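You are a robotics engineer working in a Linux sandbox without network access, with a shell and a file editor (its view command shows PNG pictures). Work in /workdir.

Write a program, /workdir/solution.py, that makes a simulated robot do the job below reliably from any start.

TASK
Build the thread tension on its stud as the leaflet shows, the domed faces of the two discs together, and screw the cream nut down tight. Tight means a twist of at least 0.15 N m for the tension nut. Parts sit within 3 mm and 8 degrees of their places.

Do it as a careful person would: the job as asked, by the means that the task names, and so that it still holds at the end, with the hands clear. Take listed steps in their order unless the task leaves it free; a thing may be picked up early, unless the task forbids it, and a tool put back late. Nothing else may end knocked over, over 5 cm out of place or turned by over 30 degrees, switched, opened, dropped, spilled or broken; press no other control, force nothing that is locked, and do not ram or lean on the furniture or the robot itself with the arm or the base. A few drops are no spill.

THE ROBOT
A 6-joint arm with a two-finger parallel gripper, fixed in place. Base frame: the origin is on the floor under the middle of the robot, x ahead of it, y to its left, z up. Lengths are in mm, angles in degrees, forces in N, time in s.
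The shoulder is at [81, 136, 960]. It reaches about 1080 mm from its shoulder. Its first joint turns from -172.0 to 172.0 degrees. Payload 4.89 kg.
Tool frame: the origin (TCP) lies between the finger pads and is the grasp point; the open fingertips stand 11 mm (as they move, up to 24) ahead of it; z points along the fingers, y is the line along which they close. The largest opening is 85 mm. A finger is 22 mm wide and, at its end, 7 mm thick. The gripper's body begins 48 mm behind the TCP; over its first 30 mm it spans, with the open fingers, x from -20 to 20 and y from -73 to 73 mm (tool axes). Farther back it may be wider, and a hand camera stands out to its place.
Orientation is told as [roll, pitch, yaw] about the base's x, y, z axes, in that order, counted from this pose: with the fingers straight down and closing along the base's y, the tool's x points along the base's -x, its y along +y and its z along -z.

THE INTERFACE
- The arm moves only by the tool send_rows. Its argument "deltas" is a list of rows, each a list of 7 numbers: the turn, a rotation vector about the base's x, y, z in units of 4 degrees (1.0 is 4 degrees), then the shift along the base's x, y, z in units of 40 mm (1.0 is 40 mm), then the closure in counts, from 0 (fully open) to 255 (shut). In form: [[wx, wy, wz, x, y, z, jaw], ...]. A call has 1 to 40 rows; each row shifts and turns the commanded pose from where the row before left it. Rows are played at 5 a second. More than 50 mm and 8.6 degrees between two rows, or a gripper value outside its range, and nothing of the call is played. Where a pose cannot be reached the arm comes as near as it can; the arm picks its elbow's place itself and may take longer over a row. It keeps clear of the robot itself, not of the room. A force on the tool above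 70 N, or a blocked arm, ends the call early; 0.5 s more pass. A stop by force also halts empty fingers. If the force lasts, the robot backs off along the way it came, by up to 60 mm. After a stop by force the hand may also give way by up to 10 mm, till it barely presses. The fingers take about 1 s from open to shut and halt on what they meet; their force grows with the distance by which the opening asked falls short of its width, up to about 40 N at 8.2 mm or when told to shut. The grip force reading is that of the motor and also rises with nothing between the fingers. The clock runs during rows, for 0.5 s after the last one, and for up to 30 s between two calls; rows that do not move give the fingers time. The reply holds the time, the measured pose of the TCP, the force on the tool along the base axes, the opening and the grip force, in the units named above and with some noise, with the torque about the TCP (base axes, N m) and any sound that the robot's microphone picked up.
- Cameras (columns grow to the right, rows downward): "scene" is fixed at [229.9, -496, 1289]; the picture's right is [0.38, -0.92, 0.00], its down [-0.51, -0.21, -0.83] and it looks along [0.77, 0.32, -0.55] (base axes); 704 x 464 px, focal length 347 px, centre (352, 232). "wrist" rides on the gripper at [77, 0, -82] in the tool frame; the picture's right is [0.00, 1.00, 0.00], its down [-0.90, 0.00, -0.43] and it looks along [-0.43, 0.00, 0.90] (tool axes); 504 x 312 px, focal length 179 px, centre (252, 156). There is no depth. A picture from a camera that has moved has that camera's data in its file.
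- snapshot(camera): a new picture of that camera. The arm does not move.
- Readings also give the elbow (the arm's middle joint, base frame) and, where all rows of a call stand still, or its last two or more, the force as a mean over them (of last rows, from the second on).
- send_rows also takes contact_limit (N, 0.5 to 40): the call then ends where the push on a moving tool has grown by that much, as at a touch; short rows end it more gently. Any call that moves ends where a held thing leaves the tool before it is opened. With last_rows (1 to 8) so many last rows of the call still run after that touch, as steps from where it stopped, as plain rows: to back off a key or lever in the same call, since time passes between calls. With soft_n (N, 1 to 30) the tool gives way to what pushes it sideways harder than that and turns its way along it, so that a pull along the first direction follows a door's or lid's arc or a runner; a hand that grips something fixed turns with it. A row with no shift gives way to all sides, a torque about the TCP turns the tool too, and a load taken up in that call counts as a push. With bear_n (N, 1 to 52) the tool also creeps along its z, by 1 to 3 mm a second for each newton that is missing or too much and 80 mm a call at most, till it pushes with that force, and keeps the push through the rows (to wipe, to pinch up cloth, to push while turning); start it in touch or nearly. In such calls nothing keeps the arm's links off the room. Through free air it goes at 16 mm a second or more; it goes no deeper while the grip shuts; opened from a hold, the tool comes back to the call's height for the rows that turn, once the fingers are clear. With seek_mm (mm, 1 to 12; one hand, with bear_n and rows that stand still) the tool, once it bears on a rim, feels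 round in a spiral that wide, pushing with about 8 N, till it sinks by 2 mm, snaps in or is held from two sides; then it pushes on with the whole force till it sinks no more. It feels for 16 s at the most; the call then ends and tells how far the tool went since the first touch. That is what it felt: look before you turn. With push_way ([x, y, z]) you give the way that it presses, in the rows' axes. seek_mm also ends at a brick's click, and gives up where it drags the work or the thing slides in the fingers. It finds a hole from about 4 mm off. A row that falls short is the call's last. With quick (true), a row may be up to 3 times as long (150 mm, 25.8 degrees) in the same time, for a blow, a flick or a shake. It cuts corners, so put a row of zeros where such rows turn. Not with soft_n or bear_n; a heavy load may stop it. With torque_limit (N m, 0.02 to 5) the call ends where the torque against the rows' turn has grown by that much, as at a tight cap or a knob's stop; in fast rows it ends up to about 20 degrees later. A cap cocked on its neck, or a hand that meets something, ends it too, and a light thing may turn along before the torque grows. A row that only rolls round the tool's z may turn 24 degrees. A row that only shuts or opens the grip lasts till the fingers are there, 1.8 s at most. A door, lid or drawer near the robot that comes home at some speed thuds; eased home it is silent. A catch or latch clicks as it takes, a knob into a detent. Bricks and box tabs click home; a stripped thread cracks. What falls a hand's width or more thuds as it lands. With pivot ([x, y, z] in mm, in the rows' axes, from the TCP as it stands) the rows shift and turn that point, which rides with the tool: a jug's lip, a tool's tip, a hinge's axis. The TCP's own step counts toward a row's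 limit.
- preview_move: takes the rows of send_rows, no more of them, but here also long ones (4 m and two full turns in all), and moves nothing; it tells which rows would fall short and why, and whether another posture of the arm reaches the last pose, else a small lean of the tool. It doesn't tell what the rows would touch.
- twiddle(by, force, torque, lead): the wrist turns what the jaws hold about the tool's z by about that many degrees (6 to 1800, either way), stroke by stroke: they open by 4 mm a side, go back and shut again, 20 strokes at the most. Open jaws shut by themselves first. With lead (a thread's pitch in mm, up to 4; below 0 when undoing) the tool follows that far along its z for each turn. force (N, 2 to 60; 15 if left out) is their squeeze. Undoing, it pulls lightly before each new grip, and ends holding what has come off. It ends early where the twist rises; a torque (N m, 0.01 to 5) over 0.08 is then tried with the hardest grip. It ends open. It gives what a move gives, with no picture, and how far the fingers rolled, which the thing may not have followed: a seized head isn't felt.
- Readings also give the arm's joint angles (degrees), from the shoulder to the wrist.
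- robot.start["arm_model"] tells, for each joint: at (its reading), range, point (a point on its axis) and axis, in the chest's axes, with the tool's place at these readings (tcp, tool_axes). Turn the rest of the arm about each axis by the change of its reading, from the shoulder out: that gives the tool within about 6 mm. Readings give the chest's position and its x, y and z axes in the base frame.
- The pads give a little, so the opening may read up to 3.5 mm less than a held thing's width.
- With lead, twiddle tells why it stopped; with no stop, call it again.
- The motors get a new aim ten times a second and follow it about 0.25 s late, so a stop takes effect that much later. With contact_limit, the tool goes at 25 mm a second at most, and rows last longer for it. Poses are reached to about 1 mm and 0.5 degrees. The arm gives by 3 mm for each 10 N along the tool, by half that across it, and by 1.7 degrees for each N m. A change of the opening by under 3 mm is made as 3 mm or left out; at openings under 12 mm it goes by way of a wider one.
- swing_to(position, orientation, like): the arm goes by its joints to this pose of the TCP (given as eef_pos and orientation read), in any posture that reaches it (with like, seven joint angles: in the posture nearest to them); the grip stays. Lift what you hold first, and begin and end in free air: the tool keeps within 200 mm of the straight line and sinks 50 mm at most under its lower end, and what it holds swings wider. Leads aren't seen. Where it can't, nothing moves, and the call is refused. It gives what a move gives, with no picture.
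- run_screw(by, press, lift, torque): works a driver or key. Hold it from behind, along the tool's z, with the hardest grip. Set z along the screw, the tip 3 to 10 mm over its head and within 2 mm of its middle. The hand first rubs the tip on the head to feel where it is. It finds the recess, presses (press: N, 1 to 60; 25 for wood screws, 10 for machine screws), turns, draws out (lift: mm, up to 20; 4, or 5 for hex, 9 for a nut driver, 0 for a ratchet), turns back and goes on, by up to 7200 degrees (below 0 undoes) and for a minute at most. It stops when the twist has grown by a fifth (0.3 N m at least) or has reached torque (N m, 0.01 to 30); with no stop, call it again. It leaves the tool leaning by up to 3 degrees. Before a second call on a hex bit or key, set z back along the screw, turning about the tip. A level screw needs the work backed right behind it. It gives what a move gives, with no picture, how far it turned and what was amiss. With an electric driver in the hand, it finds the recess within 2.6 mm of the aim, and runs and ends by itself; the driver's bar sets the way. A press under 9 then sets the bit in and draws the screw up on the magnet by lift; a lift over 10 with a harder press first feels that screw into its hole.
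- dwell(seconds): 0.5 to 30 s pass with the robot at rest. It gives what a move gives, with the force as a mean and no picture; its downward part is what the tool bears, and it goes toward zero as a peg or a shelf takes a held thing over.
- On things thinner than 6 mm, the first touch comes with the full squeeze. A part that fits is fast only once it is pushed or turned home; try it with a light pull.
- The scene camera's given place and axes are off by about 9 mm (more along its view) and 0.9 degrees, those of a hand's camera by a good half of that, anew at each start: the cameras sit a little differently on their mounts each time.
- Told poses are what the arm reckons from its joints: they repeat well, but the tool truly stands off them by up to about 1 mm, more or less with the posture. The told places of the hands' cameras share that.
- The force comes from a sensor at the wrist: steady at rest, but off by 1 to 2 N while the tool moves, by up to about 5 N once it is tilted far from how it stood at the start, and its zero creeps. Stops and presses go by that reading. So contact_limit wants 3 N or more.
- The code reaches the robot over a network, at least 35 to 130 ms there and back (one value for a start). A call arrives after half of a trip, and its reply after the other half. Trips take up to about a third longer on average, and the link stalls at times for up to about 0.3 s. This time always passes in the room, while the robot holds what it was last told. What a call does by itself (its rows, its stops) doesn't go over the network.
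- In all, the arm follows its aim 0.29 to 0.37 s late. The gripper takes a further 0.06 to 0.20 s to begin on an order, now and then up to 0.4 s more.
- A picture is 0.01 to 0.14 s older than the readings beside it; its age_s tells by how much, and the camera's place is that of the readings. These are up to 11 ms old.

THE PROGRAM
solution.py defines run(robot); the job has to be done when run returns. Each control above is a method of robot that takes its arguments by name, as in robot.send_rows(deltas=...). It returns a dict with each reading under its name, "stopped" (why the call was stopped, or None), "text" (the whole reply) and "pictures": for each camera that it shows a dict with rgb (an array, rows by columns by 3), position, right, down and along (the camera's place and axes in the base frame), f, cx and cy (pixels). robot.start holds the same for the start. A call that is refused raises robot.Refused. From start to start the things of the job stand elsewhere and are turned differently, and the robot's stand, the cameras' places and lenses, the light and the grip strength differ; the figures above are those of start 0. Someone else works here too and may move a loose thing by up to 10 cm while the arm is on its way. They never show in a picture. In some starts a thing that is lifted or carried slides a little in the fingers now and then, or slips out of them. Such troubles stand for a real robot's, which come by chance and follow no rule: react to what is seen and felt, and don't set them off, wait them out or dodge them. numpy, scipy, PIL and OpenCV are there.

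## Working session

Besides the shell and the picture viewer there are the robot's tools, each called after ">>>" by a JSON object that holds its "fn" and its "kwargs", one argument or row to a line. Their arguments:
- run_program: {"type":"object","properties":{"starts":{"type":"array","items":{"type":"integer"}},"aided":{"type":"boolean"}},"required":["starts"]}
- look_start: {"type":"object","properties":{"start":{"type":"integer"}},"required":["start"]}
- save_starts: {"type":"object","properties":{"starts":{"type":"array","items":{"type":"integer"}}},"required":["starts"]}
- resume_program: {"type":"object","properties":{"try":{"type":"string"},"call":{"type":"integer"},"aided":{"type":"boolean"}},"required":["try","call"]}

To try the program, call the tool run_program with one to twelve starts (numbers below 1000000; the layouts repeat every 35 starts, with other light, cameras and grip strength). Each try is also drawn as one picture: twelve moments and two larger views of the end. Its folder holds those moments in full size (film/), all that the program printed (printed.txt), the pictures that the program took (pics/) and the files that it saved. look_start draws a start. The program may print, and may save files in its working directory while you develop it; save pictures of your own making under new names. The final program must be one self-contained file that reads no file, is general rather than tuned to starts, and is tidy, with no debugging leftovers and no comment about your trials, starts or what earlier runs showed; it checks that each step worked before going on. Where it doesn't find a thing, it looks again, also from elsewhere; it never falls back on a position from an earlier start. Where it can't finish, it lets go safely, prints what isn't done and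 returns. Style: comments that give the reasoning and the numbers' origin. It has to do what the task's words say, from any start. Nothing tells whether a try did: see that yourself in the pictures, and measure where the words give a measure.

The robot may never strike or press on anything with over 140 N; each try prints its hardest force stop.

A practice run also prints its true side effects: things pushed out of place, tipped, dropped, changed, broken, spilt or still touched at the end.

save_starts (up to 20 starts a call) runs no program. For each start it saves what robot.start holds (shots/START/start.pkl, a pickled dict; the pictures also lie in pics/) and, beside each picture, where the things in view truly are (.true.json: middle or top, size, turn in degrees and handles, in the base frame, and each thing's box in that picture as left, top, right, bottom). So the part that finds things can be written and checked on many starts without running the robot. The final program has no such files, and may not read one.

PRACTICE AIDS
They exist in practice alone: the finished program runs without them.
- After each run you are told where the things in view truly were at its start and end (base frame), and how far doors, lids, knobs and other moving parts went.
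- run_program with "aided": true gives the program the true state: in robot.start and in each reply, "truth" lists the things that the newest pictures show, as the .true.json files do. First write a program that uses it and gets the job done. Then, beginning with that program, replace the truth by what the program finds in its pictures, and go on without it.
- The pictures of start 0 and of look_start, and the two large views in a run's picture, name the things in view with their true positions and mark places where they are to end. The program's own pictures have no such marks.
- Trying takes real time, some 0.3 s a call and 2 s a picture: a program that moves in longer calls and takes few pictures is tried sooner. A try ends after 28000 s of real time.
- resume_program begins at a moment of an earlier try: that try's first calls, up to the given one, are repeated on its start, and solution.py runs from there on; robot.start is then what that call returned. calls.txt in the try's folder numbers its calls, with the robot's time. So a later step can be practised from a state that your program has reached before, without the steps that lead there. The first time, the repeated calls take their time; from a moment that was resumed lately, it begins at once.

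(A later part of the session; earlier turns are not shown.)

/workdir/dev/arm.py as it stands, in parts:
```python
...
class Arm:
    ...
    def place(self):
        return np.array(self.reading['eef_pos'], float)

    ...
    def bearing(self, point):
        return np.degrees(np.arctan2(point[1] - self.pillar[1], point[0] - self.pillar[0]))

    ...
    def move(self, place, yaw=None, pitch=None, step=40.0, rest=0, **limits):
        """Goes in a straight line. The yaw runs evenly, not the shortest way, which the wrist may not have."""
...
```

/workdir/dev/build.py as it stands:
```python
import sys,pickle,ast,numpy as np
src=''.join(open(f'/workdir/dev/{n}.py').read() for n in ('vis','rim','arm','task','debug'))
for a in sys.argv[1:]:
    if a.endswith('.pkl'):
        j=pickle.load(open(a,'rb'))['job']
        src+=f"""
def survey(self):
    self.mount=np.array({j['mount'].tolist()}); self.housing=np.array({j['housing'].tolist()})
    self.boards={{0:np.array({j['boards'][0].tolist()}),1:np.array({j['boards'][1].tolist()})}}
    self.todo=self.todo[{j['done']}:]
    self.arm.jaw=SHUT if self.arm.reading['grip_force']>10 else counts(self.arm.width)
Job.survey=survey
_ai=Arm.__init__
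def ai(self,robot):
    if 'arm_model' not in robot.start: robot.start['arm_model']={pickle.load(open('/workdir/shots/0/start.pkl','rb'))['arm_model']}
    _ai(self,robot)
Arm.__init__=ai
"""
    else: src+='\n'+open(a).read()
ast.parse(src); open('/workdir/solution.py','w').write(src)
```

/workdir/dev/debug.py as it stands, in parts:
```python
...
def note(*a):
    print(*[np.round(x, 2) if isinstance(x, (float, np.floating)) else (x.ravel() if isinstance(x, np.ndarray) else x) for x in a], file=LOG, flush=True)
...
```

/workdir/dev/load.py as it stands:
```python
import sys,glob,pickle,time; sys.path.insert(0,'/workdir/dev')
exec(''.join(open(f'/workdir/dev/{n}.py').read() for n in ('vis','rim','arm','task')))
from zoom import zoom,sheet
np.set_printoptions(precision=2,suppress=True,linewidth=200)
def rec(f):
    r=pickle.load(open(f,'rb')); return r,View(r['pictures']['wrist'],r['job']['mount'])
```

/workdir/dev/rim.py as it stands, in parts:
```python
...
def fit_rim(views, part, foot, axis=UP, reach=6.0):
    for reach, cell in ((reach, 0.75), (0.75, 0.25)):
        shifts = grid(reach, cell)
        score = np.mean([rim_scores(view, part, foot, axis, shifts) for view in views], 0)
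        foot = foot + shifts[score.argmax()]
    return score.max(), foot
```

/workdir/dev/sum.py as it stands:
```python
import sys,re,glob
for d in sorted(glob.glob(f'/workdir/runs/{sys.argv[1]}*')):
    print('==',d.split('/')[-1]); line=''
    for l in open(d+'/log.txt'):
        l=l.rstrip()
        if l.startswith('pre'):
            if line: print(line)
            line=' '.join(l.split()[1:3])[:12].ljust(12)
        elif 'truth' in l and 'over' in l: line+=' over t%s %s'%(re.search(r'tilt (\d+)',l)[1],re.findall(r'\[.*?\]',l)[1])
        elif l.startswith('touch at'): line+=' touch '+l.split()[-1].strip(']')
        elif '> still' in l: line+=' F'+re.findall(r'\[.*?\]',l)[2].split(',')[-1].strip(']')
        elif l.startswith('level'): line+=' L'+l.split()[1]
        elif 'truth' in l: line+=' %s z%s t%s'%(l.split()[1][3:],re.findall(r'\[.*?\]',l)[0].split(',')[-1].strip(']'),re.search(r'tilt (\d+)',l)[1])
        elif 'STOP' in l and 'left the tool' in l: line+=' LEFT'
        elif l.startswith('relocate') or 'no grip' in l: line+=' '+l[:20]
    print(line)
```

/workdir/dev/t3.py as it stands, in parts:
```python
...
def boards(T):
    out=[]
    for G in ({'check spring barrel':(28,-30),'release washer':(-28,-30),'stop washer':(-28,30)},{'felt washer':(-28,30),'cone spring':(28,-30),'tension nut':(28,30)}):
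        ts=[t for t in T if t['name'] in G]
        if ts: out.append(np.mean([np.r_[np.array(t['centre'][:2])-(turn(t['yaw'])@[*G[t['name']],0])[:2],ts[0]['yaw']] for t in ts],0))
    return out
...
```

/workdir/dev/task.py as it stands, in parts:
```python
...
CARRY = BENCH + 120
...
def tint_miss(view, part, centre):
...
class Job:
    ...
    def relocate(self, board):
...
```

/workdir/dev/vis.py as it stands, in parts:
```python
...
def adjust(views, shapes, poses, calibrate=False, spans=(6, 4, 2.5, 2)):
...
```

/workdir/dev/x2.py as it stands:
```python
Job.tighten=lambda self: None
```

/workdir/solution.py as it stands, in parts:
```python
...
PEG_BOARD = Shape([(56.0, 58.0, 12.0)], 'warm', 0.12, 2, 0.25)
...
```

```bash
cd /workdir; cat dev/task.py
```

```text
Part = namedtuple('Part', 'name board peg diameter height profile grip width sunk tint gloss')
PARTS = [
    Part('check spring barrel', 0, (28, -30), 22, 12, [(0, 11), (12, 11)], 4, 20.8, 44, (0, 0, -1.2), 0.5),
    Part('felt washer', 1, (-28, 30), 28, 4, [(0, 14), (4, 14)], 2, 26.4, 50, (-0.8, 0.04, -0.35), 0.3),
    Part('lower tension disc', 0, (28, 30), 28, 4, [(0, 14), (2, 14)], 2, 26.4, 60, (0, 0, -0.6), 1),
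    Part('upper tension disc', 1, (-28, -30), 28, 4, [(2, 14), (4, 14)], 2, 26.4, 64, (0, 0, -0.6), 1),
    Part('release washer', 0, (-28, -30), 21, 4, [(0, 10.5), (4, 10.5)], 2, 20.0, 67, (-0.25, 0.95, -0.4), 1),
    Part('cone spring', 1, (28, -30), 20, 16, [(0, 9.7), (16, 5.7)], 3, 18.4, 67.5, (-0.04, 0, -0.5), 1),
    Part('stop washer', 0, (-28, 30), 18, 4, [(0, 9), (4, 9)], 2, 17.3, 79, (0.2, -0.47, -0.6), 0.3),
    Part('tension nut', 1, (28, 30), 25, 12, [(0, 12.3), (12, 12.3)], 4, 24.3, 85.3, (-0.05, 0.25, -0.1), 0.8),
]
PEG = 24.0
TIP = 86.0
GRASP = np.array([-5.0, 0, 13])
TILT = 30.0
CARRY = BENCH + 120
CAMERA = np.array([77.0, 0, -82])


class Trouble(Exception):
    pass


def tint_miss(view, part, centre):
    angles = np.radians(np.arange(0, 360, 20))
    ring = centre + 0.33 * part.diameter * np.column_stack([np.cos(angles), np.sin(angles), 0 * angles])
    pixels = view.project(ring + [0, 0, min(part.height, 10)])
    tint = [np.median(view.sample(image, pixels)) for image in (view.green, view.yellow, view.light)]
    tint[2] = np.log(tint[2] + 0.06)
    looks = part.tint + np.linspace(0, part.gloss, 11)[:, None] * np.subtract([0, 0, 0.4], part.tint)
    return np.linalg.norm((looks - tint) * [1, 1, 0.3], axis=1).min()


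def identify(views, pose, parts):
    options = []
    for board in {part.board for part in parts}:
        for quarter in range(4):
            turned = pose + [0, 0, 90 * quarter]
            miss = np.mean([np.median([tint_miss(view, part, placed(turned, [*part.peg, PEG])) for view in views])
                            for part in parts if part.board == board])
            options.append((miss, board, turned))
    return min(options, key=lambda option: option[0])


class Job:
    def __init__(self, robot):
        self.robot = robot
        self.arm = Arm(robot)
        self.mount = np.zeros(6)
        self.boards = {}
        self.housing = None
        self.todo = list(PARTS)

    def snap(self, tag=''):
        return View(self.robot.snapshot(camera='wrist')['pictures']['wrist'], self.mount)

    def look_at(self, target, yaw, pitch, height):
        arm = self.arm
        axes = rotation(yaw, pitch)
        sight = axes @ [-0.3, 0, 0.95]
        eye = np.r_[target[:2], BENCH] + sight / sight[2] * (height + (axes @ CAMERA)[2])
        place = eye - axes @ CAMERA
        while arm.slack(place, yaw, pitch) < 0 and np.hypot(*(place[:2] - arm.pillar)) > 450:
            place[:2] -= 0.03 * (place[:2] - arm.pillar)
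        arm.move(place, yaw, pitch, rest=2)
        return self.snap('look')

    def find_kit(self):
        arm = self.arm
        score, first, second = max((spot_kit(View(p), arm.pillar) for p in self.robot.start['pictures'].values()),
                                   key=lambda found: found[0])
        bearings = [arm.bearing((first + second) / 2)] if score > 0.6 else []
        for bearing in bearings + [0, -50, -100, 50, 100]:
            start = arm.bearing(arm.place)
            for k in np.linspace(0, 1, int(abs(bearing - start) // 30) + 2):
                now = start + k * (bearing - start)
                arm.move(np.r_[arm.pillar, BENCH + 360] + turn(now) @ [480, 0, 0],
                         arm.yaw + k * (now - arm.yaw), -15 * k, rest=2 * (k == 1))
            score, first, second = spot_kit(self.snap('kit'), arm.pillar)
            if score > 1.0:
                yield sorted([first, second], key=lambda pose: np.linalg.norm(pose[:2] - arm.pillar))

    def survey(self):
        for near, far in self.find_kit():
            middle = (near + far) / 2
            bearing = self.arm.bearing(middle)
            views = [self.look_at(middle, bearing, 0, 260),
                     self.look_at((middle + far) / 2, bearing, -5, 170),
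                     self.look_at((middle + near) / 2, bearing + 70, 10, 170),
                     self.look_at(middle, bearing + 110, 20, 200),
                     self.look_at((middle + far) / 2, bearing + 150, TILT, 170)]
            found = [match(views, PEG_BOARD, guess, 30, np.arange(0, 90, 5.0)) for guess in (near, far)]
            if not all(found):
                continue
            poses, _ = adjust(views, [PEG_BOARD] * 2, [f[0][1] for f in found], True, (8, 5))
            named = {board: pose for _, board, pose in (identify(views, pose, PARTS) for pose in poses)}
            share, housing = spot_housing(views[:3], middle)
            if len(named) < 2 or share < 0.4:
                continue
            poses, share = adjust(views, [PEG_BOARD, PEG_BOARD, HOUSING], [named[0], named[1], housing], True)
            note('survey', poses, share.T, views[0].mount)
            self.boards, self.housing, self.mount = {0: poses[0], 1: poses[1]}, poses[2], views[0].mount
            return
        raise Trouble('the kit was not found')

    def clearance(self, place, yaw, pitch, opening):
        stud = [[0, 0, z, 14 if z < 80 else 4] for z in range(32, 90, 6)]
        rim = [[x, y, 27, 0] for x in range(-40, 41, 10) for y in (-26, -13, 0, 13, 26)]
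        spots = np.array(stud + rim, float)
        local = (placed(self.housing, spots[:, :3]) - place) @ rotation(yaw, pitch)
        hand = [(11, opening / 2 + 9, -15, 24), (14, opening / 2 + 25, -48, -15),
                (20, 40 + 0.39 * opening, -78, -48), (40, 40, -200, -78)]
        gaps = [np.linalg.norm(local - np.clip(local, [-x, -y, low], [x, y, high]), axis=1) for x, y, low, high in hand]
        return (np.min(gaps, 0) - spots[:, 3]).min()

    def choose_yaw(self, point, opening, flats=None):
        bearing = self.arm.bearing(point)
        yaws = bearing + np.arange(-180, 181, 10.0)
        options = [(40, yaw) for yaw in yaws]
        if flats is not None:
            options += [(0, yaw) for yaw in flats + 36.0 * np.arange(-16, 17) if abs(yaw - bearing) < 185]
        ranked = []
        for cost, yaw in options:
            place = point - rotation(yaw, TILT) @ GRASP
            tight = max(0, 10 - self.clearance(place, yaw, TILT, opening)) if opening else 0
            ranked.append((cost + abs(yaw - bearing - 150) / 2 + 20 * tight, yaw, place))
        for _, yaw, place in sorted(ranked, key=lambda r: r[0]):
            if all(self.arm.slack(place + [0, 0, up], yaw, TILT) > 0 for up in (0, 95)):
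                return yaw
        raise Trouble('out of reach')

    def relocate(self, board):
        arm = self.arm
        parts = [part for part in self.todo if part.board == board]
        arm.jaw = 0.0
        for height, side in ((200, 150), (260, 110), (260, 40)):
            before = self.boards[board]
            view = self.look_at(before, arm.bearing(before) + side, side / 5, height)
            for _, guess in match([view], PEG_BOARD, before, 140, np.arange(0, 90, 7.5), 5.0)[:3]:
                if np.linalg.norm((guess - self.boards[1 - board])[:2]) < 60:
                    continue
                poses, share = adjust([view], [PEG_BOARD], [guess])
                miss, _, pose = identify([view], poses[0], parts)
                poses, share = adjust([view], [PEG_BOARD], [pose], spans=(3, 2))
                note('relocate', poses, share, miss)
                if share.min() > 0.5 and miss < 0.3:
                    self.boards[board] = poses[0]
                    return
        raise Trouble('a peg board was not found again')

    def pick(self, part):
        arm = self.arm
        opening = part.diameter + 14
        for _ in range(4):
            point = placed(self.boards[part.board], [*part.peg, PEG + part.grip])
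            yaw = self.choose_yaw(point, opening, self.boards[part.board][2])
            back = -rotation(yaw, TILT) @ GRASP
            arm.jaw = counts(opening)
            arm.move(np.r_[point[:2], CARRY] + back, yaw, TILT)
            arm.move(point + back + [0, 0, 35], yaw, TILT, rest=2)
            view = self.snap('pre')
            poses, share = adjust([view], [PEG_BOARD], [self.boards[part.board]], spans=(5, 3, 2))
            point = placed(poses[0], [*part.peg, PEG + part.grip])
            miss = tint_miss(view, part, point - [0, 0, part.grip])
            note('pre', part.name, yaw - arm.bearing(point), poses[0] - self.boards[part.board], share, miss, point)
            if share.min() < 0.3 or miss > 0.45:
                arm.move(np.r_[arm.place[:2], CARRY + back[2]])
                self.relocate(part.board)
                continue
            self.boards[part.board] = poses[0]
            arm.move(point + back + [0, 0, 14])
            if arm.move(point + back, step=7, rest=1, contact_limit=6):
                arm.settle(point + back)
                arm.grip(SHUT, 4)
                hold = arm.axes.T @ (point - [0, 0, part.grip] - arm.place)
                show('grip')
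                if abs(arm.width - part.width) < 2.5:
                    arm.move(arm.place + [0, 0, 12], step=3, contact_limit=15)
                    arm.move(np.r_[arm.place[:2], CARRY + back[2]])
                    return hold
            show('no grip')
            arm.grip(counts(opening), 2)
            arm.move(np.r_[arm.place[:2], CARRY + back[2]])
        raise Trouble('no grip')

    def thread(self, part, hold):
        arm = self.arm
        tip = placed(self.housing, [0, 0, TIP])
        yaw = self.choose_yaw(tip, 0)
        back = -rotation(yaw, TILT) @ hold
        aside = 2.5 * turn(yaw)[:, 1]
        arm.move(np.r_[tip[:2], CARRY] + back, yaw, TILT)
        arm.move(tip + back + aside + [0, 0, 14], yaw, TILT, rest=1)
        self.snap('over'); truth(part, hold)
        if abs(arm.width - part.width) > 3:
            raise Trouble('dropped')
        arm.move(tip + back + aside - [0, 0, 5], step=1, contact_limit=3)
        show('touch')
        arm.send([np.zeros(6)] * 2)
        show('still')
        note('touch at', (arm.place - back - tip))
        back[2] = arm.place[2] - tip[2]
        arm.move(arm.place + [0, 0, 2.5])
        arm.settle(tip + back + [0, 0, 2.5])
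        for reach in (3, 2, 2):
            arm.send([np.zeros(6)] * 10, bear_n=3, seek_mm=reach, push_way=[0, 0, -1])
            level = (arm.place - back)[2] - BENCH
            show('seek'); note('level', level, part.sunk, (arm.place - back - tip)[:2])
            if level < part.sunk:
                break
        else:
            self.snap('fail'); truth(part, hold)
        arm.grip(counts(part.diameter + 14), 2)
        arm.move(np.r_[arm.place[:2], CARRY + back[2]], step=20, rest=1)
        self.snap('after'); truth(part, hold)

    def tighten(self):
        arm = self.arm
        top = placed(self.housing, [0, 0, TIP + 17])
        yaw = arm.bearing(top) - 10
        arm.jaw = counts(40)
        arm.move(top + [0, 0, 45], yaw, 0)
        arm.move(top + [0, 0, 25], yaw, 0, rest=2)
        self.snap('nut')
        arm.move(top, step=8, rest=1, contact_limit=6)
        arm.settle(top)
        for _ in range(6):
            arm.reading = self.robot.twiddle(by=720, force=15, torque=0.22, lead=1.0)
            show('twiddle'); note(arm.reading['fingers rolled'])
            if arm.reading['stopped']:
                break
            arm.move(np.r_[top[:2], arm.place[2]], arm.yaw, 0, rest=1)
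        arm.grip(counts(45), 2)
        arm.move(arm.place + [0, 0, 80], step=20, rest=1)
        self.snap('end')

    def work(self):
        self.survey()
        while self.todo:
            part = self.todo[0]
            self.thread(part, self.pick(part))
            self.todo.pop(0)
        self.tighten()


def run(robot):
    job = Job(robot)
    try:
        job.work()
        print('Done.')
    except Trouble as trouble:
        print('Not finished:', trouble)
```

View /workdir/start0/pics/000_wrist.png

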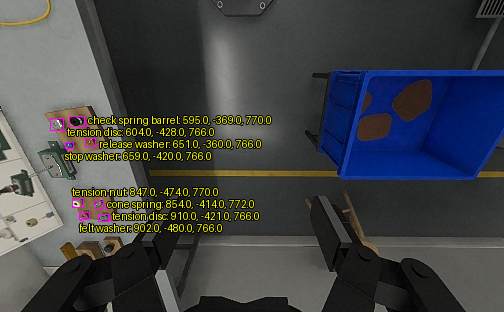

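View /workdir/start0/pics/000_scene.png

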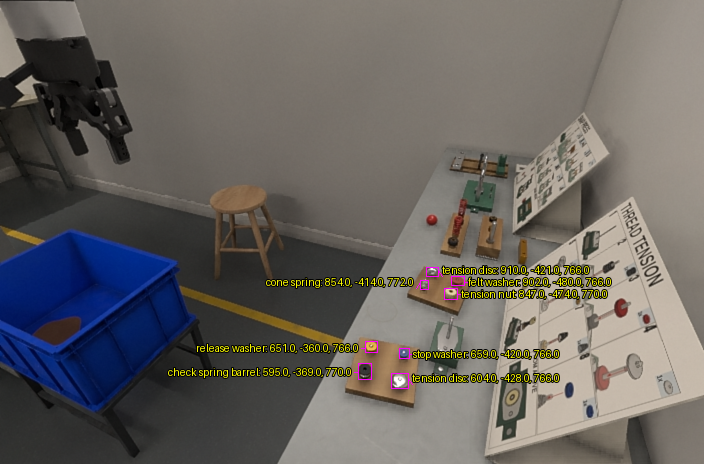

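```bash
cd /workdir; cat dev/t8.py dev/zoom.py; ls runs/016_start1; cat runs/016_start1/log.txt | head -40; python3 dev/sum.py 016
```

```text
exec(open('/workdir/dev/load.py').read())
E={}
for f in sorted(glob.glob('runs/01[346]*/*_pre.pkl')):
    r,v=rec(f); part=PARTS[r['job']['done']]
    foot=placed(r['job']['boards'][part.board],[*part.peg,PEG])
    T=[t for t in r['truth'] if t['name'] in part.name and np.linalg.norm(t['centre']-foot)<15]
    sc,ft=fit_rim([v],part,foot+[2,-1.5,0])
    off,_=fit_rim([v],part,foot+[17,10,0])
    t=np.array(T[0]['centre']) if T else foot*np.nan
    E.setdefault(part.name,[]).append([sc,off,*(turn(r['arm']['orientation'][2]).T@(ft-t))[:2],np.linalg.norm((ft-foot)[:2]),tint_miss(v,part,ft)])
for k,e in E.items():
    e=np.array(e); print(k.ljust(20),len(e),'score',np.percentile(e[:,0],[0,50]),'off',np.percentile(e[:,1],[50,100]),'err mean',np.nanmean(e[:,2:4],0),'sd',np.nanstd(e[:,2:4],0),'max',np.nanmax(abs(e[:,2:4])).round(2),'vs board',e[:,4].max().round(2),'tint',e[:,5].max().round(2))
import sys,pickle; sys.path.insert(0,'/workdir/dev')
from vis import *
from PIL import Image
def zoom(v,P,half,size=400,raw=None,pts=None):
    c=v.project(np.array(P,float)); d=np.linalg.norm(np.array(P)-v.camera()[0]); h=half*v.focal/d*1.0
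    s=size/(2*h); M=np.array([[s,0,size/2-s*c[0]],[0,s,size/2-s*c[1]]])
    im=cv2.warpAffine(raw,M,(size,size),flags=cv2.INTER_CUBIC)
    for col,q in (pts or []):
        for p in np.reshape(q,(-1,2)):
            cv2.circle(im,tuple(int(round(16*t)) for t in M@[p[0],p[1],1]),16,col,-1,cv2.LINE_AA,4)
    return im
def sheet(ims,cols,out):
    while len(ims)%cols: ims.append(ims[0]*0)
    Image.fromarray(np.vstack([np.hstack(ims[i:i+cols]) for i in range(0,len(ims),cols)])).save(out)
def pic(f): return pickle.load(open(f,'rb'))['pictures']['wrist']
M0=np.array([2.6,-3.0,-6.4,.2,-.4,-.1])
01_kit.pkl
02_look.pkl
03_look.pkl
04_look.pkl
05_look.pkl
06_look.pkl
07_pre.pkl
08_over.pkl
09_after.pkl
10_pre.pkl
11_over.pkl
12_after.pkl
13_pre.pkl
14_over.pkl
15_after.pkl
16_pre.pkl
17_over.pkl
18_after.pkl
19_pre.pkl
20_over.pkl
21_after.pkl
22_pre.pkl
23_over.pkl
24_after.pkl
25_pre.pkl
26_over.pkl
27_after.pkl
28_pre.pkl
29_over.pkl
30_after.pkl
calls.txt
film
film.png
log.txt
pics
printed.txt
solution.py
survey [ 577.72 -429.42  169.83  873.11 -439.37  161.58  720.04 -487.39    0.11] [0.64 0.23 0.77 0.94 0.64 0.94 0.94 0.71 1.   1.   0.76 0.73 0.99 0.97 0.72] [-4.78 -2.83  1.83 -0.13 -0.08  0.24]
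pre check spring barrel 136.41 [-0.14 -0.39 -0.15] [0.76] 0.05 [ 555.41 -395.28  768.  ]
  > grip 33.4 [555.5, -392.9, 782.4] [0.5, 30.2, 98.0] F [-0.82, -1.98, -0.74] w 20.9 40.4  
  truth 08_over [718.0, -488.0, 845.0] tilt 1 off(level frame) [-0.06 -0.19 -0.59] w 20.9
  > STOP 43.1 [717.3, -485.6, 844.4] [-0.1, 30.1, 113.5] F [0.1, -1.6, -0.1] w 20.9 39.9 stopped in row 18: the force on the tool changed by as much as was asked; the commanded pose now lies on the row's line, as far along as the tool got 
  > touch 43.1 [717.3, -485.6, 844.4] [-0.1, 30.1, 113.5] F [0.1, -1.6, -0.1] w 20.9 39.9 stopped in row 18: the force on the tool changed by as much as was asked; the commanded pose now lies on the row's line, as far along as the tool got 
  > still 44.2 [717.3, -485.6, 844.4] [-0.1, 30.1, 113.6] F [-0.1, -1.54, -0.45] w 20.9 40.2  
touch at [-2.08 -0.41 -0.01]
  > seek 60.7 [719.2, -485.8, 797.3] [-0.1, 30.1, 113.6] F [-0.07, -1.98, -0.11] w 20.9 40.2 stopped in row 10: it sank and bears again, or is held from two sides; the commanded pose is now the measured one 
level 38.9 44 [-0.18 -0.61]
  truth 09_after [720.0, -488.0, 777.0] tilt 0 off(level frame) [  0.07  -0.14 -89.19] w 35.6
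pre felt washer 155.45 [ 0.18 -0.6   0.34] [0.39] 0.22 [ 890.59 -477.18  766.  ]
  > grip 72.2 [889.4, -475.2, 780.2] [0.1, 29.8, 125.9] F [-0.02, -1.14, -0.76] w 26.5 39.3  
  truth 11_over [718.0, -488.0, 842.0] tilt 0 off(level frame) [0.31 0.09 0.39] w 26.5
  > STOP 82.0 [717.3, -485.8, 842.3] [0.0, 30.1, 113.6] F [-0.5, -2.2, -0.5] w 26.5 39.8 stopped in row 17: the force on the tool changed by as much as was asked; the commanded pose now lies on the row's line, as far along as the tool got 
  > touch 82.0 [717.3, -485.8, 842.3] [0.0, 30.1, 113.6] F [-0.5, -2.2, -0.5] w 26.5 39.8 stopped in row 17: the force on the tool changed by as much as was asked; the commanded pose now lies on the row's line, as far along as the tool got 
  > still 83.1 [717.3, -485.8, 842.3] [0.0, 30.1, 113.6] F [-0.84, -1.94, -0.68] w 26.5 40.4  
touch at [-1.95 -0.63  0.11]
  > seek 96.0 [719.6, -485.6, 799.1] [0.0, 30.1, 113.6] F [-0.23, -1.58, -0.01] w 26.5 39.4 stopped in row 10: it sank and bears again, or is held from two sides; the commanded pose is now the measured one 
level 42.8 50 [ 0.35 -0.43]
  truth 12_after [720.0, -488.0, 785.0] tilt 0 off(level frame) [ -0.17   0.29 -77.21] w 41.2
pre lower tension disc 140.88 [-0.11 -0.64  0.23] [0.54] 0.02 [ 544.65 -455.08  766.  ]
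  > grip 106.7 [544.3, -453.1, 780.0] [0.2, 30.0, 97.8] F [0.15, -1.66, 0.72] w 26.5 39.4  
  truth 14_over [717.0, -487.0, 842.0] tilt 1 off(level frame) [1.14 0.05 0.2 ] w 26.5
  > STOP 116.5 [716.5, -486.1, 842.1] [-0.4, 29.9, 113.2] F [0.0, -1.9, -0.1] w 26.5 39.5 stopped in row 17: the force on the tool changed by as much as was asked; the commanded pose now lies on the row's line, as far along as the tool got 
  > touch 116.5 [716.5, -486.1, 842.1] [-0.4, 29.9, 113.2] F [0.0, -1.9, -0.1] w 26.5 39.5 stopped in row 17: the force on the tool changed by as much as was asked; the commanded pose now lies on the row's line, as far along as the tool got 
  > still 117.6 [716.5, -486.2, 842.1] [-0.4, 29.9, 113.2] F [-0.03, -1.73, -0.26] w 26.5 39.7  
touch at [-2.62 -0.6   0.1 ]
  > seek 128.3 [718.7, -486.2, 826.0] [-0.7, 30.2, 113.2] F [0.85, -2.32, 0.59] w 26.5 39.5 stopped in row 10: it sank and bears again, or is held from two sides; the commanded pose is now the measured one 
level 69.9 60 [-0.42 -0.6 ]
  > seek 133.6 [719.5, -486.4, 811.3] [-0.7, 30.2, 113.2] F [-0.18, -1.28, 0.55] w 26.5 40.0 stopped in row 10: it sank and bears again, or is held from two sides; the commanded pose is now the measured one 
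level 55.2 60 [ 0.38 -0.8 ]
  truth 15_after [720.0, -488.0, 789.0] tilt 0 off(level frame) [  0.49   0.44 -73.31] w 41.6
pre upper tension disc 152.25 [ 0.16 -0.24 -0.16] [0.76] 0.04 [ 909.44 -420.48  766.  ]
  > grip 148.0 [908.1, -418.3, 780.0] [0.0, 30.0, 125.9] F [0.22, -1.01, -0.7] w 26.5 39.8  
  truth 17_over [718.0, -488.0, 842.0] tilt 179 off(level frame) [ 0.19 -0.47 -0.21] w 26.5
  > STOP 158.0 [716.8, -486.0, 841.7] [-0.3, 30.3, 113.5] F [-0.1, -1.6, -0.5] w 26.5 39.2 stopped in row 18: the force on the tool changed by as much as was asked; the commanded pose now lies on the row's line, as far along as the tool got 
  > touch 158.0 [716.8, -486.0, 841.7] [-0.3, 30.3, 113.5] F [-0.1, -1.6, -0.5] w 26.5 39.2 stopped in row 18: the force on the tool changed by as much as was asked; the commanded pose now lies on the row's line, as far along as the tool got 
  > still 159.1 [716.8, -486.0, 841.7] [-0.3, 30.3, 113.5] F [-0.24, -1.62, -0.9] w 26.5 40.0  
touch at [-2.4  -1.02 -0.3 ]
== 016_start1
check spring over t1 [-0.06 -0.19 -0.59] F -0.45 touch -0.01 L38.9 after z 777.0 t0
felt washer  over t0 [0.31 0.09 0.39] F -0.68 touch 0.11 L42.8 after z 785.0 t0
lower tensio over t1 [1.14 0.05 0.2 ] F -0.26 touch  L69.9 L55.2 after z 789.0 t0
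upper tensio over t179 [ 0.19 -0.47 -0.21] F -0.9 touch  L58.8 after z 793.0 t180
release wash over t1 [ 0.22  0.04 -0.41] F -0.21 touch  L64.6 after z 797.0 t0
cone spring  over t2 [ 1.64  0.09 -0.81] F -0.31 touch  L66.0 after z 807.0 t0
stop washer  over t2 [ 0.33  0.29 -0.09] F -0.48 touch  L76.3 after z 817.0 t0
tension nut  over t0 [ 1.19 -0.31  0.01] F -0.91 touch  L84.5 after z 831.0 t0
== 016_start26
check spring over t1 [ 2.37  0.37 -0.5 ] F 0.86 touch 0.09 L69.9 L38.9 after z 777.0 t0
felt washer  over t4 [ 1.11 -0.01  1.8 ] F 0.99 touch  L43.5 after z 785.0 t0
lower tensio over t0 [-0.23  0.37 -0.3 ] F 0.92 touch  L70.1 L55.2 after z 789.0 t0
upper tensio over t180 [-0.22  0.39 -0.3 ] F 0.76 touch  L56.4 after z 793.0 t180
release wash over t1 [-0.6  -0.09 -0.4 ] F 0.66 touch  L64.5 after z 797.0 t0
cone spring  over t0 [ 1.89  0.28 -1.5 ] F 0.46 touch  L69.8 L66.2 after z 807.0 t0
stop washer  over t0 [-0.21  0.24  0.51] F 0.38 touch  L75.6 after z 817.0 t0
tension nut  over t1 [0.08 0.21 0.19] F 0.01 touch 0.01 L85.2 after z 831.0 t0
== 016_start5
check spring over t1 [0.54 0.64 0.49] F -0.53 touch -0.09 L70.0 L39.7 after z 777.0 t0
felt washer  over t0 [ 0.65 -0.61 -0.31] F -0.87 touch  L43.0 after z 785.0 t0
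lower tensio over t0 [ 1.41  0.38 -0.4 ] F -0.73 touch -0.21 L55.2 after z 789.0 t0
upper tensio over t180 [ 0.5  -0.45  0.5 ] F -1.36 touch -0.01 L70.0 L57.9 after z 793.0 t180
release wash over t0 [ 1.17 -0.02  0.01] F -0.98 touch  L65.0 after z 797.0 t0
cone spring  over t1 [ 0.17  0.11 -0.19] F -0.76 touch 0.09 L66.8 after z 807.0 t0
stop washer  relocate [359.88 540
stop washer  relocate [359.83 540
stop washer  relocate [359.93 539
stop washer  over t0 [ 1.85 -0.67  0.31] F -0.63 touch -0.71 L76.7 after z 817.0 t0
tension nut  over t0 [ 0.76 -0.31 -0.11] F -0.91 touch  L84.7 after z 831.0 t0
== 016_start8
check spring over t0 [-0.35  0.82  0.31] F 0.99 touch  L40.2 after z 777.0 t0
felt washer  relocate [327.38 850
felt washer  relocate [327.28 850
felt washer  relocate [327.46 850
felt washer  over t0 [-0.65  0.2  -0.11] F 0.26 touch  L43.2 after z 785.0 t0
lower tensio over t1 [0.72 0.64 0.69] F 0.21 touch 0.01 L55.2 after z 789.0 t0
upper tensio over t180 [-0.4   0.05 -0.5 ] F 0.04 touch  L57.4 after z 793.0 t180
release wash over t4 [-0.07 -0.2   0.41] F 0.47 touch  L64.9 after z 797.0 t0
cone spring  over t0 [-0.69 -0.11 -0.61] F 0.02 touch 0.11 L66.7 after z 807.0 t0
stop washer  over t4 [-0.1   0.68  0.49] F 0.03 touch -0.59 L75.6 after z 817.0 t0
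tension nut  over t1 [-0.48  0.67  0.11] F 0.58 touch 0.29 L84.7 after z 831.0 t0
```

```bash
cd /workdir; python3 - <<'E'
s=open('dev/task.py').read()
old=s[s.index("            poses, share = adjust([view], [PEG_BOARD], [self.boards[part.board]], spans=(5, 3, 2))"):s.index("            arm.move(point + back + [0, 0, 14])")]
new='''            score, foot = fit_rim([view], part, point - [0, 0, part.grip], reach=4.5)
            miss = tint_miss(view, part, foot)
            note('pre', part.name, yaw - arm.bearing(point), foot - point, score, miss, point)
            if score < 0.38 or miss > 0.45:
                arm.move(np.r_[arm.place[:2], CARRY + back[2]])
                self.relocate(part.board)
                continue
            point[:2] = (point[:2] + foot[:2]) / 2
'''
s=s.replace(old,new)
open('dev/task.py','w').write(s)
E
python3 dev/build.py dev/x2.py
```

```text
(no output)
```

>>> {"fn": "run_program", "kwargs": {
  "starts": [12,13,14,15,16,17,18,19,20,22,23,24],
  "aided": true
}}

```text
start 12: the program ran to its end; ended at 332 s after 182 calls; force stops 0; side effects: none; picture: runs/017_start12/film.png
truly, at the start (base frame, mm): check spring barrel middle [263.0, 557.0, 770.0], turned -105.0 degrees; felt washer middle [405.0, 870.0, 766.0], turned -84.0 degrees; tension disc middle [321.0, 542.0, 766.0], turned -105.0 degrees; tension disc middle [346.0, 864.0, 766.0], turned -84.0 degrees; release washer middle [277.0, 611.0, 766.0], turned -105.0 degrees; cone spring middle [351.0, 808.0, 772.0], turned -84.0 degrees; stop washer middle [335.0, 596.0, 766.0], turned -105.0 degrees; tension nut middle [411.0, 814.0, 770.0], turned -84.0 degrees; peg board middle [299.0, 577.0, 754.0], turned -105.0 degrees; yellow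 lead middle [324.0, 340.0, 743.0]; yellow plug middle [457.0, 395.0, 748.0], turned -90.0 degrees; yellow plug middle [457.0, 285.0, 748.0], turned -90.0 degrees; blue plug middle [449.0, 235.0, 747.0], turned -90.0 degrees
truly, at the end (base frame, mm): tension disc middle [388.0, 720.0, 793.0], turned -74.0 degrees; tension nut middle [388.0, 720.0, 831.0], turned -70.0 degrees; peg board middle [378.0, 839.0, 754.0], turned -84.0 degrees; leaflet middle [583.0, 690.0, 873.0], turned -85.0 degrees; peg board middle [299.0, 577.0, 754.0], turned -105.0 degrees; thumb nut middle [348.0, 1051.0, 770.0], turned -90.0 degrees; yellow plug middle [457.0, 395.0, 748.0], turned -90.0 degrees; ram middle [438.0, 1077.0, 794.0], turned -90.0 degrees; return spring middle [348.0, 1107.0, 789.0], turned -90.0 degrees; yellow lead middle [324.0, 340.0, 743.0]; pin rack middle [438.0, 1135.0, 758.0], turned -90.0 degrees; peg board middle [348.0, 1135.0, 754.0], turned -90.0 degrees
Done.

start 13: the program ran to its end; ended at 331 s after 182 calls; force stops 0; side effects: none; picture: runs/017_start13/film.png
truly, at the start (base frame, mm): check spring barrel middle [479.0, -398.0, 770.0], turned 170.0 degrees; felt washer middle [773.0, -382.0, 766.0], turned 171.0 degrees; tension disc middle [469.0, -457.0, 766.0], turned 170.0 degrees; tension disc middle [782.0, -322.0, 766.0], turned 171.0 degrees; release washer middle [534.0, -408.0, 766.0], turned 170.0 degrees; cone spring middle [726.0, -314.0, 772.0], turned 171.0 degrees; stop washer middle [524.0, -467.0, 766.0], turned 170.0 degrees; tension nut middle [718.0, -373.0, 770.0], turned 171.0 degrees; yellow lead middle [290.0, -374.0, 743.0]; peg board middle [501.0, -433.0, 754.0], turned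 170.0 degrees
truly, at the end (base frame, mm): tension disc middle [670.0, -438.0, 793.0], turned 150.0 degrees; tension nut middle [670.0, -438.0, 831.0], turned -172.0 degrees; peg board middle [750.0, -348.0, 754.0], turned 171.0 degrees; peg board middle [501.0, -433.0, 754.0], turned 170.0 degrees; leaflet middle [589.0, -642.0, 873.0], turned 178.0 degrees; thumb nut middle [1001.0, -398.0, 770.0], turned 180.0 degrees; yellow plug middle [345.0, -507.0, 748.0], turned 180.0 degrees; ram middle [1027.0, -488.0, 794.0], turned -180.0 degrees; return spring middle [1057.0, -398.0, 789.0], turned 180.0 degrees; yellow lead middle [290.0, -374.0, 743.0]; edge fence middle [1050.0, -573.0, 753.0], turned 180.0 degrees; pin rack middle [1085.0, -488.0, 758.0], turned -180.0 degrees; peg board middle [1085.0, -398.0, 754.0], turned -180.0 degrees
Done.

start 14: the program ran to its end; ended at 341 s after 190 calls; force stops 0; side effects: none; picture: runs/017_start14/film.png
truly, at the start (base frame, mm): check spring barrel middle [605.0, -381.0, 770.0], turned 174.0 degrees; felt washer middle [873.0, -425.0, 766.0], turned 166.0 degrees; tension disc middle [599.0, -441.0, 766.0], turned 174.0 degrees; tension disc middle [887.0, -367.0, 766.0], turned 166.0 degrees; release washer middle [661.0, -387.0, 766.0], turned 174.0 degrees; stop washer middle [655.0, -446.0, 766.0], turned 174.0 degrees; tension nut middle [818.0, -411.0, 770.0], turned 166.0 degrees
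truly, at the end (base frame, mm): tension disc middle [770.0, -488.0, 793.0], turned 151.0 degrees; tension nut middle [770.0, -488.0, 831.0], turned 152.0 degrees; peg board middle [853.0, -389.0, 754.0], turned 166.0 degrees; peg board middle [630.0, -414.0, 754.0], turned 174.0 degrees; leaflet middle [867.0, -668.0, 873.0], turned -175.0 degrees; thumb nut middle [1101.0, -448.0, 770.0], turned 180.0 degrees; ram middle [1127.0, -538.0, 794.0], turned -180.0 degrees; return spring middle [1157.0, -448.0, 789.0], turned 180.0 degrees; yellow lead middle [390.0, -424.0, 743.0]; edge fence middle [1150.0, -623.0, 753.0], turned 180.0 degrees; pin rack middle [1185.0, -538.0, 758.0], turned -180.0 degrees; peg board middle [1185.0, -448.0, 754.0], turned -180.0 degrees
Done.

start 15: the program ran to its end; ended at 321 s after 182 calls; force stops 0; side effects: none; picture: runs/017_start15/film.png
truly, at the start (base frame, mm): check spring barrel middle [611.0, -313.0, 770.0], turned 146.0 degrees; felt washer middle [892.0, -381.0, 766.0], turned -153.0 degrees; tension disc middle [578.0, -363.0, 766.0], turned 146.0 degrees; tension disc middle [865.0, -328.0, 766.0], turned -153.0 degrees; release washer middle [658.0, -344.0, 766.0], turned 146.0 degrees; cone spring middle [815.0, -353.0, 772.0], turned -153.0 degrees; stop washer middle [624.0, -394.0, 766.0], turned 146.0 degrees; tension nut middle [842.0, -406.0, 770.0], turned -153.0 degrees; peg board middle [618.0, -353.0, 754.0], turned 146.0 degrees; yellow lead middle [340.0, -374.0, 743.0]; yellow plug middle [395.0, -507.0, 748.0], turned 180.0 degrees
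truly, at the end (base frame, mm): tension disc middle [720.0, -438.0, 793.0], turned -172.0 degrees; tension nut middle [720.0, -438.0, 831.0], turned -170.0 degrees; peg board middle [617.0, -354.0, 754.0], turned 146.0 degrees; peg board middle [853.0, -367.0, 754.0], turned -153.0 degrees; leaflet middle [686.0, -643.0, 873.0], turned 180.0 degrees; yellow plug middle [395.0, -507.0, 748.0], turned 180.0 degrees; thumb nut middle [1051.0, -398.0, 770.0], turned 180.0 degrees; ram middle [1077.0, -488.0, 794.0], turned -180.0 degrees; return spring middle [1107.0, -398.0, 789.0], turned 180.0 degrees; yellow lead middle [340.0, -374.0, 743.0]; edge fence middle [1100.0, -573.0, 753.0], turned 180.0 degrees; pin rack middle [1135.0, -488.0, 758.0], turned -180.0 degrees; peg board middle [1135.0, -398.0, 754.0], turned -180.0 degrees
Done.

start 16: the program ran to its end; ended at 310 s after 180 calls; force stops 0; side effects: none; picture: runs/017_start16/film.png
truly, at the start (base frame, mm): check spring barrel middle [463.0, -341.0, 770.0], turned -160.0 degrees; tension disc middle [484.0, -397.0, 766.0], turned -160.0 degrees; tension disc middle [851.0, -351.0, 766.0], turned -169.0 degrees; release washer middle [516.0, -322.0, 766.0], turned -160.0 degrees; tension nut middle [808.0, -421.0, 770.0], turned -169.0 degrees; blue plug middle [185.0, -499.0, 747.0], turned 180.0 degrees; yellow plug middle [235.0, -507.0, 748.0], turned -180.0 degrees; yellow lead middle [290.0, -374.0, 743.0]; yellow plug middle [345.0, -507.0, 748.0], turned 180.0 degrees
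truly, at the end (base frame, mm): tension disc middle [670.0, -438.0, 793.0], turned -175.0 degrees; tension nut middle [670.0, -438.0, 831.0], turned -174.0 degrees; leaflet middle [619.0, -611.0, 873.0], turned -179.0 degrees; peg board middle [829.0, -386.0, 754.0], turned -169.0 degrees; peg board middle [500.0, -360.0, 754.0], turned -160.0 degrees; thumb nut middle [1001.0, -398.0, 770.0], turned 180.0 degrees; yellow plug middle [345.0, -507.0, 748.0], turned 180.0 degrees; ram middle [1027.0, -488.0, 794.0], turned -180.0 degrees; return spring middle [1057.0, -398.0, 789.0], turned 180.0 degrees; yellow lead middle [290.0, -374.0, 743.0]; edge fence middle [1050.0, -573.0, 753.0], turned 180.0 degrees; pin rack middle [1085.0, -488.0, 758.0], turned 180.0 degrees; peg board middle [1085.0, -398.0, 754.0], turned 180.0 degrees
Done.

start 17: the program ran to its end; ended at 308 s after 188 calls; force stops 0; side effects: none; picture: runs/017_start17/film.png
truly, at the start (base frame, mm): check spring barrel middle [406.0, -345.0, 770.0], turned -163.0 degrees; tension disc middle [424.0, -402.0, 766.0], turned -163.0 degrees; release washer middle [459.0, -328.0, 766.0], turned -163.0 degrees; tension nut middle [715.0, -447.0, 770.0], turned 153.0 degrees; yellow lead middle [240.0, -374.0, 743.0]; yellow plug middle [185.0, -507.0, 748.0], turned -180.0 degrees; blue plug middle [135.0, -499.0, 747.0], turned 180.0 degrees; yellow plug middle [295.0, -507.0, 748.0], turned 180.0 degrees; peg board middle [441.0, -365.0, 754.0], turned -163.0 degrees
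truly, at the end (base frame, mm): tension disc middle [620.0, -438.0, 793.0], turned 148.0 degrees; tension nut middle [620.0, -438.0, 831.0], turned 159.0 degrees; peg board middle [754.0, -433.0, 754.0], turned 153.0 degrees; leaflet middle [658.0, -649.0, 873.0], turned 179.0 degrees; peg board middle [442.0, -366.0, 754.0], turned -163.0 degrees; thumb nut middle [951.0, -398.0, 770.0], turned 180.0 degrees; yellow plug middle [295.0, -507.0, 748.0], turned 180.0 degrees; ram middle [977.0, -488.0, 794.0], turned -180.0 degrees; return spring middle [1007.0, -398.0, 789.0], turned 180.0 degrees; yellow lead middle [240.0, -374.0, 743.0]; edge fence middle [1000.0, -573.0, 753.0], turned 180.0 degrees; pin rack middle [1035.0, -488.0, 758.0], turned -180.0 degrees; peg board middle [1035.0, -398.0, 754.0], turned -180.0 degrees
Done.

start 18: the program ran to its end; ended at 312 s after 173 calls; force stops 0; side effects: none; picture: runs/017_start18/film.png
truly, at the start (base frame, mm): check spring barrel middle [480.0, -437.0, 770.0], turned 176.0 degrees; felt washer middle [865.0, -488.0, 766.0], turned 172.0 degrees; tension disc middle [476.0, -496.0, 766.0], turned 176.0 degrees; tension disc middle [873.0, -428.0, 766.0], turned 172.0 degrees; release washer middle [536.0, -440.0, 766.0], turned 176.0 degrees; cone spring middle [818.0, -420.0, 772.0], turned 172.0 degrees; stop washer middle [532.0, -500.0, 766.0], turned 176.0 degrees; tension nut middle [809.0, -480.0, 770.0], turned 172.0 degrees
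truly, at the end (base frame, mm): tension disc middle [670.0, -488.0, 793.0], turned -176.0 degrees; tension nut middle [670.0, -488.0, 831.0], turned -175.0 degrees; leaflet middle [635.0, -664.0, 873.0], turned 179.0 degrees; peg board middle [505.0, -469.0, 754.0], turned 176.0 degrees; peg board middle [842.0, -454.0, 754.0], turned 172.0 degrees; thumb nut middle [1001.0, -448.0, 770.0], turned 180.0 degrees; yellow plug middle [345.0, -557.0, 748.0], turned 180.0 degrees; ram middle [1027.0, -538.0, 794.0], turned -180.0 degrees; return spring middle [1057.0, -448.0, 789.0], turned 180.0 degrees; yellow lead middle [290.0, -424.0, 743.0]; edge fence middle [1050.0, -623.0, 753.0], turned 180.0 degrees; pin rack middle [1085.0, -538.0, 758.0], turned 180.0 degrees; peg board middle [1085.0, -448.0, 754.0], turned 180.0 degrees
Done.

start 19: the program ran to its end; ended at 294 s after 181 calls; force stops 0; side effects: none; picture: runs/017_start19/film.png
truly, at the start (base frame, mm): check spring barrel middle [480.0, -389.0, 770.0], turned 165.0 degrees; tension disc middle [464.0, -447.0, 766.0], turned 165.0 degrees; tension disc middle [836.0, -409.0, 766.0], turned -158.0 degrees; release washer middle [534.0, -404.0, 766.0], turned 165.0 degrees; cone spring middle [784.0, -430.0, 772.0], turned -158.0 degrees; stop washer middle [518.0, -462.0, 766.0], turned 165.0 degrees; tension nut middle [807.0, -485.0, 770.0], turned -158.0 degrees; peg board middle [499.0, -426.0, 754.0], turned 165.0 degrees
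truly, at the end (base frame, mm): tension disc middle [670.0, -488.0, 793.0], turned -177.0 degrees; tension nut middle [670.0, -488.0, 831.0], turned -141.0 degrees; leaflet middle [719.0, -679.0, 873.0], turned -178.0 degrees; peg board middle [822.0, -447.0, 754.0], turned -158.0 degrees; peg board middle [499.0, -426.0, 754.0], turned 165.0 degrees; yellow plug middle [345.0, -557.0, 748.0], turned 180.0 degrees; return spring middle [1057.0, -448.0, 789.0], turned 180.0 degrees; yellow lead middle [290.0, -424.0, 743.0]; edge fence middle [1050.0, -623.0, 753.0], turned 180.0 degrees; pin rack middle [1085.0, -538.0, 758.0], turned -180.0 degrees; peg board middle [1085.0, -448.0, 754.0], turned -180.0 degrees
Done.

start 20: the program ran to its end; ended at 315 s after 183 calls; force stops 0; side effects: none; picture: runs/017_start20/film.png
truly, at the start (base frame, mm): check spring barrel middle [614.0, -317.0, 770.0], turned 142.0 degrees; felt washer middle [885.0, -447.0, 766.0], turned -175.0 degrees; tension disc middle [577.0, -364.0, 766.0], turned 142.0 degrees; tension disc middle [880.0, -387.0, 766.0], turned -175.0 degrees; tension nut middle [829.0, -452.0, 770.0], turned -175.0 degrees; yellow lead middle [340.0, -374.0, 743.0]; yellow plug middle [285.0, -507.0, 748.0], turned -180.0 degrees; yellow plug middle [395.0, -507.0, 748.0], turned 180.0 degrees; blue plug middle [235.0, -499.0, 747.0], turned 180.0 degrees
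truly, at the end (base frame, mm): tension disc middle [720.0, -438.0, 793.0], turned -172.0 degrees; tension nut middle [720.0, -438.0, 831.0], turned -171.0 degrees; leaflet middle [759.0, -610.0, 873.0], turned 179.0 degrees; peg board middle [617.0, -358.0, 754.0], turned 142.0 degrees; peg board middle [855.0, -420.0, 754.0], turned -175.0 degrees; thumb nut middle [1051.0, -398.0, 770.0], turned 180.0 degrees; yellow plug middle [395.0, -507.0, 748.0], turned 180.0 degrees; ram middle [1077.0, -488.0, 794.0], turned -180.0 degrees; return spring middle [1107.0, -398.0, 789.0], turned 180.0 degrees; yellow lead middle [340.0, -374.0, 743.0]; edge fence middle [1100.0, -573.0, 753.0], turned 180.0 degrees; pin rack middle [1135.0, -488.0, 758.0], turned -180.0 degrees; peg board middle [1135.0, -398.0, 754.0], turned -180.0 degrees
Done.

start 22: the program ran to its end; ended at 306 s after 185 calls; force stops 0; side effects: none; picture: runs/017_start22/film.png
truly, at the start (base frame, mm): check spring barrel middle [273.0, 551.0, 770.0], turned -83.0 degrees; felt washer middle [382.0, 905.0, 766.0], turned -67.0 degrees; tension disc middle [332.0, 559.0, 766.0], turned -83.0 degrees; tension disc middle [327.0, 882.0, 766.0], turned -67.0 degrees; release washer middle [266.0, 606.0, 766.0], turned -83.0 degrees; cone spring middle [348.0, 830.0, 772.0], turned -67.0 degrees; stop washer middle [325.0, 614.0, 766.0], turned -83.0 degrees; tension nut middle [404.0, 853.0, 770.0], turned -67.0 degrees; yellow lead middle [324.0, 340.0, 743.0]; yellow plug middle [457.0, 395.0, 748.0], turned -90.0 degrees; peg board middle [299.0, 583.0, 754.0], turned -83.0 degrees; yellow plug middle [457.0, 285.0, 748.0], turned -90.0 degrees; blue plug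 middle [449.0, 235.0, 747.0], turned -90.0 degrees
truly, at the end (base frame, mm): tension disc middle [388.0, 720.0, 793.0], turned -66.0 degrees; tension nut middle [388.0, 720.0, 831.0], turned -70.0 degrees; peg board middle [365.0, 868.0, 754.0], turned -67.0 degrees; leaflet middle [579.0, 769.0, 873.0], turned -96.0 degrees; peg board middle [299.0, 582.0, 754.0], turned -82.0 degrees; thumb nut middle [348.0, 1051.0, 770.0], turned -90.0 degrees; yellow plug middle [457.0, 395.0, 748.0], turned -90.0 degrees; return spring middle [348.0, 1107.0, 789.0], turned -90.0 degrees; yellow lead middle [324.0, 340.0, 743.0]; edge fence middle [523.0, 1100.0, 753.0], turned -90.0 degrees; pin rack middle [438.0, 1135.0, 758.0], turned -90.0 degrees; peg board middle [348.0, 1135.0, 754.0], turned -90.0 degrees
Done.

start 23: the program ran to its end; ended at 104 s after 56 calls; force stops 0; side effects: none; picture: runs/017_start23/film.png
truly, at the start (base frame, mm): check spring barrel middle [245.0, 615.0, 770.0], turned -91.0 degrees; felt washer middle [377.0, 885.0, 766.0], turned -89.0 degrees; tension disc middle [305.0, 614.0, 766.0], turned -91.0 degrees; tension disc middle [317.0, 884.0, 766.0], turned -89.0 degrees; release washer middle [246.0, 671.0, 766.0], turned -91.0 degrees; cone spring middle [317.0, 828.0, 772.0], turned -89.0 degrees; stop washer middle [306.0, 670.0, 766.0], turned -91.0 degrees; tension nut middle [377.0, 829.0, 770.0], turned -89.0 degrees; peg board middle [276.0, 643.0, 754.0], turned -91.0 degrees; yellow lead middle [324.0, 290.0, 743.0]
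truly, at the end (base frame, mm): check spring barrel middle [245.0, 615.0, 770.0], turned -91.0 degrees; felt washer middle [377.0, 885.0, 766.0], turned -89.0 degrees; tension disc middle [317.0, 884.0, 766.0], turned -89.0 degrees; release washer middle [246.0, 671.0, 766.0], turned -91.0 degrees; cone spring middle [317.0, 828.0, 772.0], turned -89.0 degrees; stop washer middle [306.0, 670.0, 766.0], turned -91.0 degrees; tension nut middle [377.0, 829.0, 770.0], turned -89.0 degrees; peg board middle [276.0, 643.0, 754.0], turned -91.0 degrees; peg board middle [347.0, 856.0, 754.0], turned -89.0 degrees; thumb nut middle [348.0, 1001.0, 770.0], turned -90.0 degrees; leaflet middle [562.0, 592.0, 873.0], turned -87.0 degrees; return spring middle [348.0, 1057.0, 789.0], turned -90.0 degrees; ram middle [438.0, 1027.0, 794.0], turned -90.0 degrees; peg board middle [348.0, 1085.0, 754.0], turned -90.0 degrees; ball knob middle [270.0, 1120.0, 755.0], turned -90.0 degrees; pin rack middle [438.0, 1085.0, 758.0], turned -90.0 degrees
Not finished: the kit was not found

start 24: the program ran to its end; ended at 319 s after 180 calls; force stops 0; side effects: none; picture: runs/017_start24/film.png
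truly, at the start (base frame, mm): check spring barrel middle [546.0, -322.0, 770.0], turned -179.0 degrees; felt washer middle [893.0, -403.0, 766.0], turned 151.0 degrees; tension disc middle [548.0, -382.0, 766.0], turned -179.0 degrees; tension disc middle [922.0, -350.0, 766.0], turned 151.0 degrees; release washer middle [602.0, -321.0, 766.0], turned -179.0 degrees; cone spring middle [873.0, -323.0, 772.0], turned 151.0 degrees; stop washer middle [604.0, -381.0, 766.0], turned -179.0 degrees; tension nut middle [844.0, -376.0, 770.0], turned 151.0 degrees
truly, at the end (base frame, mm): tension disc middle [720.0, -438.0, 793.0], turned 152.0 degrees; tension nut middle [720.0, -438.0, 831.0], turned 160.0 degrees; leaflet middle [719.0, -636.0, 873.0], turned -179.0 degrees; peg board middle [575.0, -352.0, 754.0], turned -179.0 degrees; peg board middle [882.0, -363.0, 754.0], turned 151.0 degrees; thumb nut middle [1051.0, -398.0, 770.0], turned 180.0 degrees; yellow plug middle [395.0, -507.0, 748.0], turned 180.0 degrees; ram middle [1077.0, -488.0, 794.0], turned -180.0 degrees; return spring middle [1107.0, -398.0, 789.0], turned 180.0 degrees; yellow lead middle [340.0, -374.0, 743.0]; edge fence middle [1100.0, -573.0, 753.0], turned 180.0 degrees; pin rack middle [1135.0, -488.0, 758.0], turned -180.0 degrees; peg board middle [1135.0, -398.0, 754.0], turned -180.0 degrees
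Done.
```

```bash
cd /workdir; python3 dev/sum.py 017 | cut -c1-130 | awk '{print}' | grep -v "over t[0-2] .*t0$" | grep -v "over t1[78]. .*t180$"; echo; cat runs/017_start23/log.txt; ls runs/017_start23
```

```text
== 017_start12
== 017_start13
== 017_start14
== 017_start15
== 017_start16
== 017_start17
check spring over t13 [ 1.57 -0.17 -6.31] F 1.81 touch 6.31 L78.0 L77.8 L77.5 fail z 824.0 t12 after z 816.0 t1
== 017_start18
== 017_start19
== 017_start20
== 017_start22
upper tensio over t180 [0.7  0.04 0.29] F 0.68 touch  L57.7 after z 793.0 t179
== 017_start23

== 017_start24

01_kit.pkl
02_look.pkl
03_look.pkl
04_look.pkl
05_look.pkl
06_look.pkl
07_kit.pkl
08_kit.pkl
09_kit.pkl
10_kit.pkl
11_look.pkl
12_look.pkl
13_look.pkl
14_look.pkl
15_look.pkl
16_kit.pkl
17_look.pkl
18_look.pkl
19_look.pkl
20_look.pkl
21_look.pkl
calls.txt
film
film.png
log.txt
pics
printed.txt
solution.py
```

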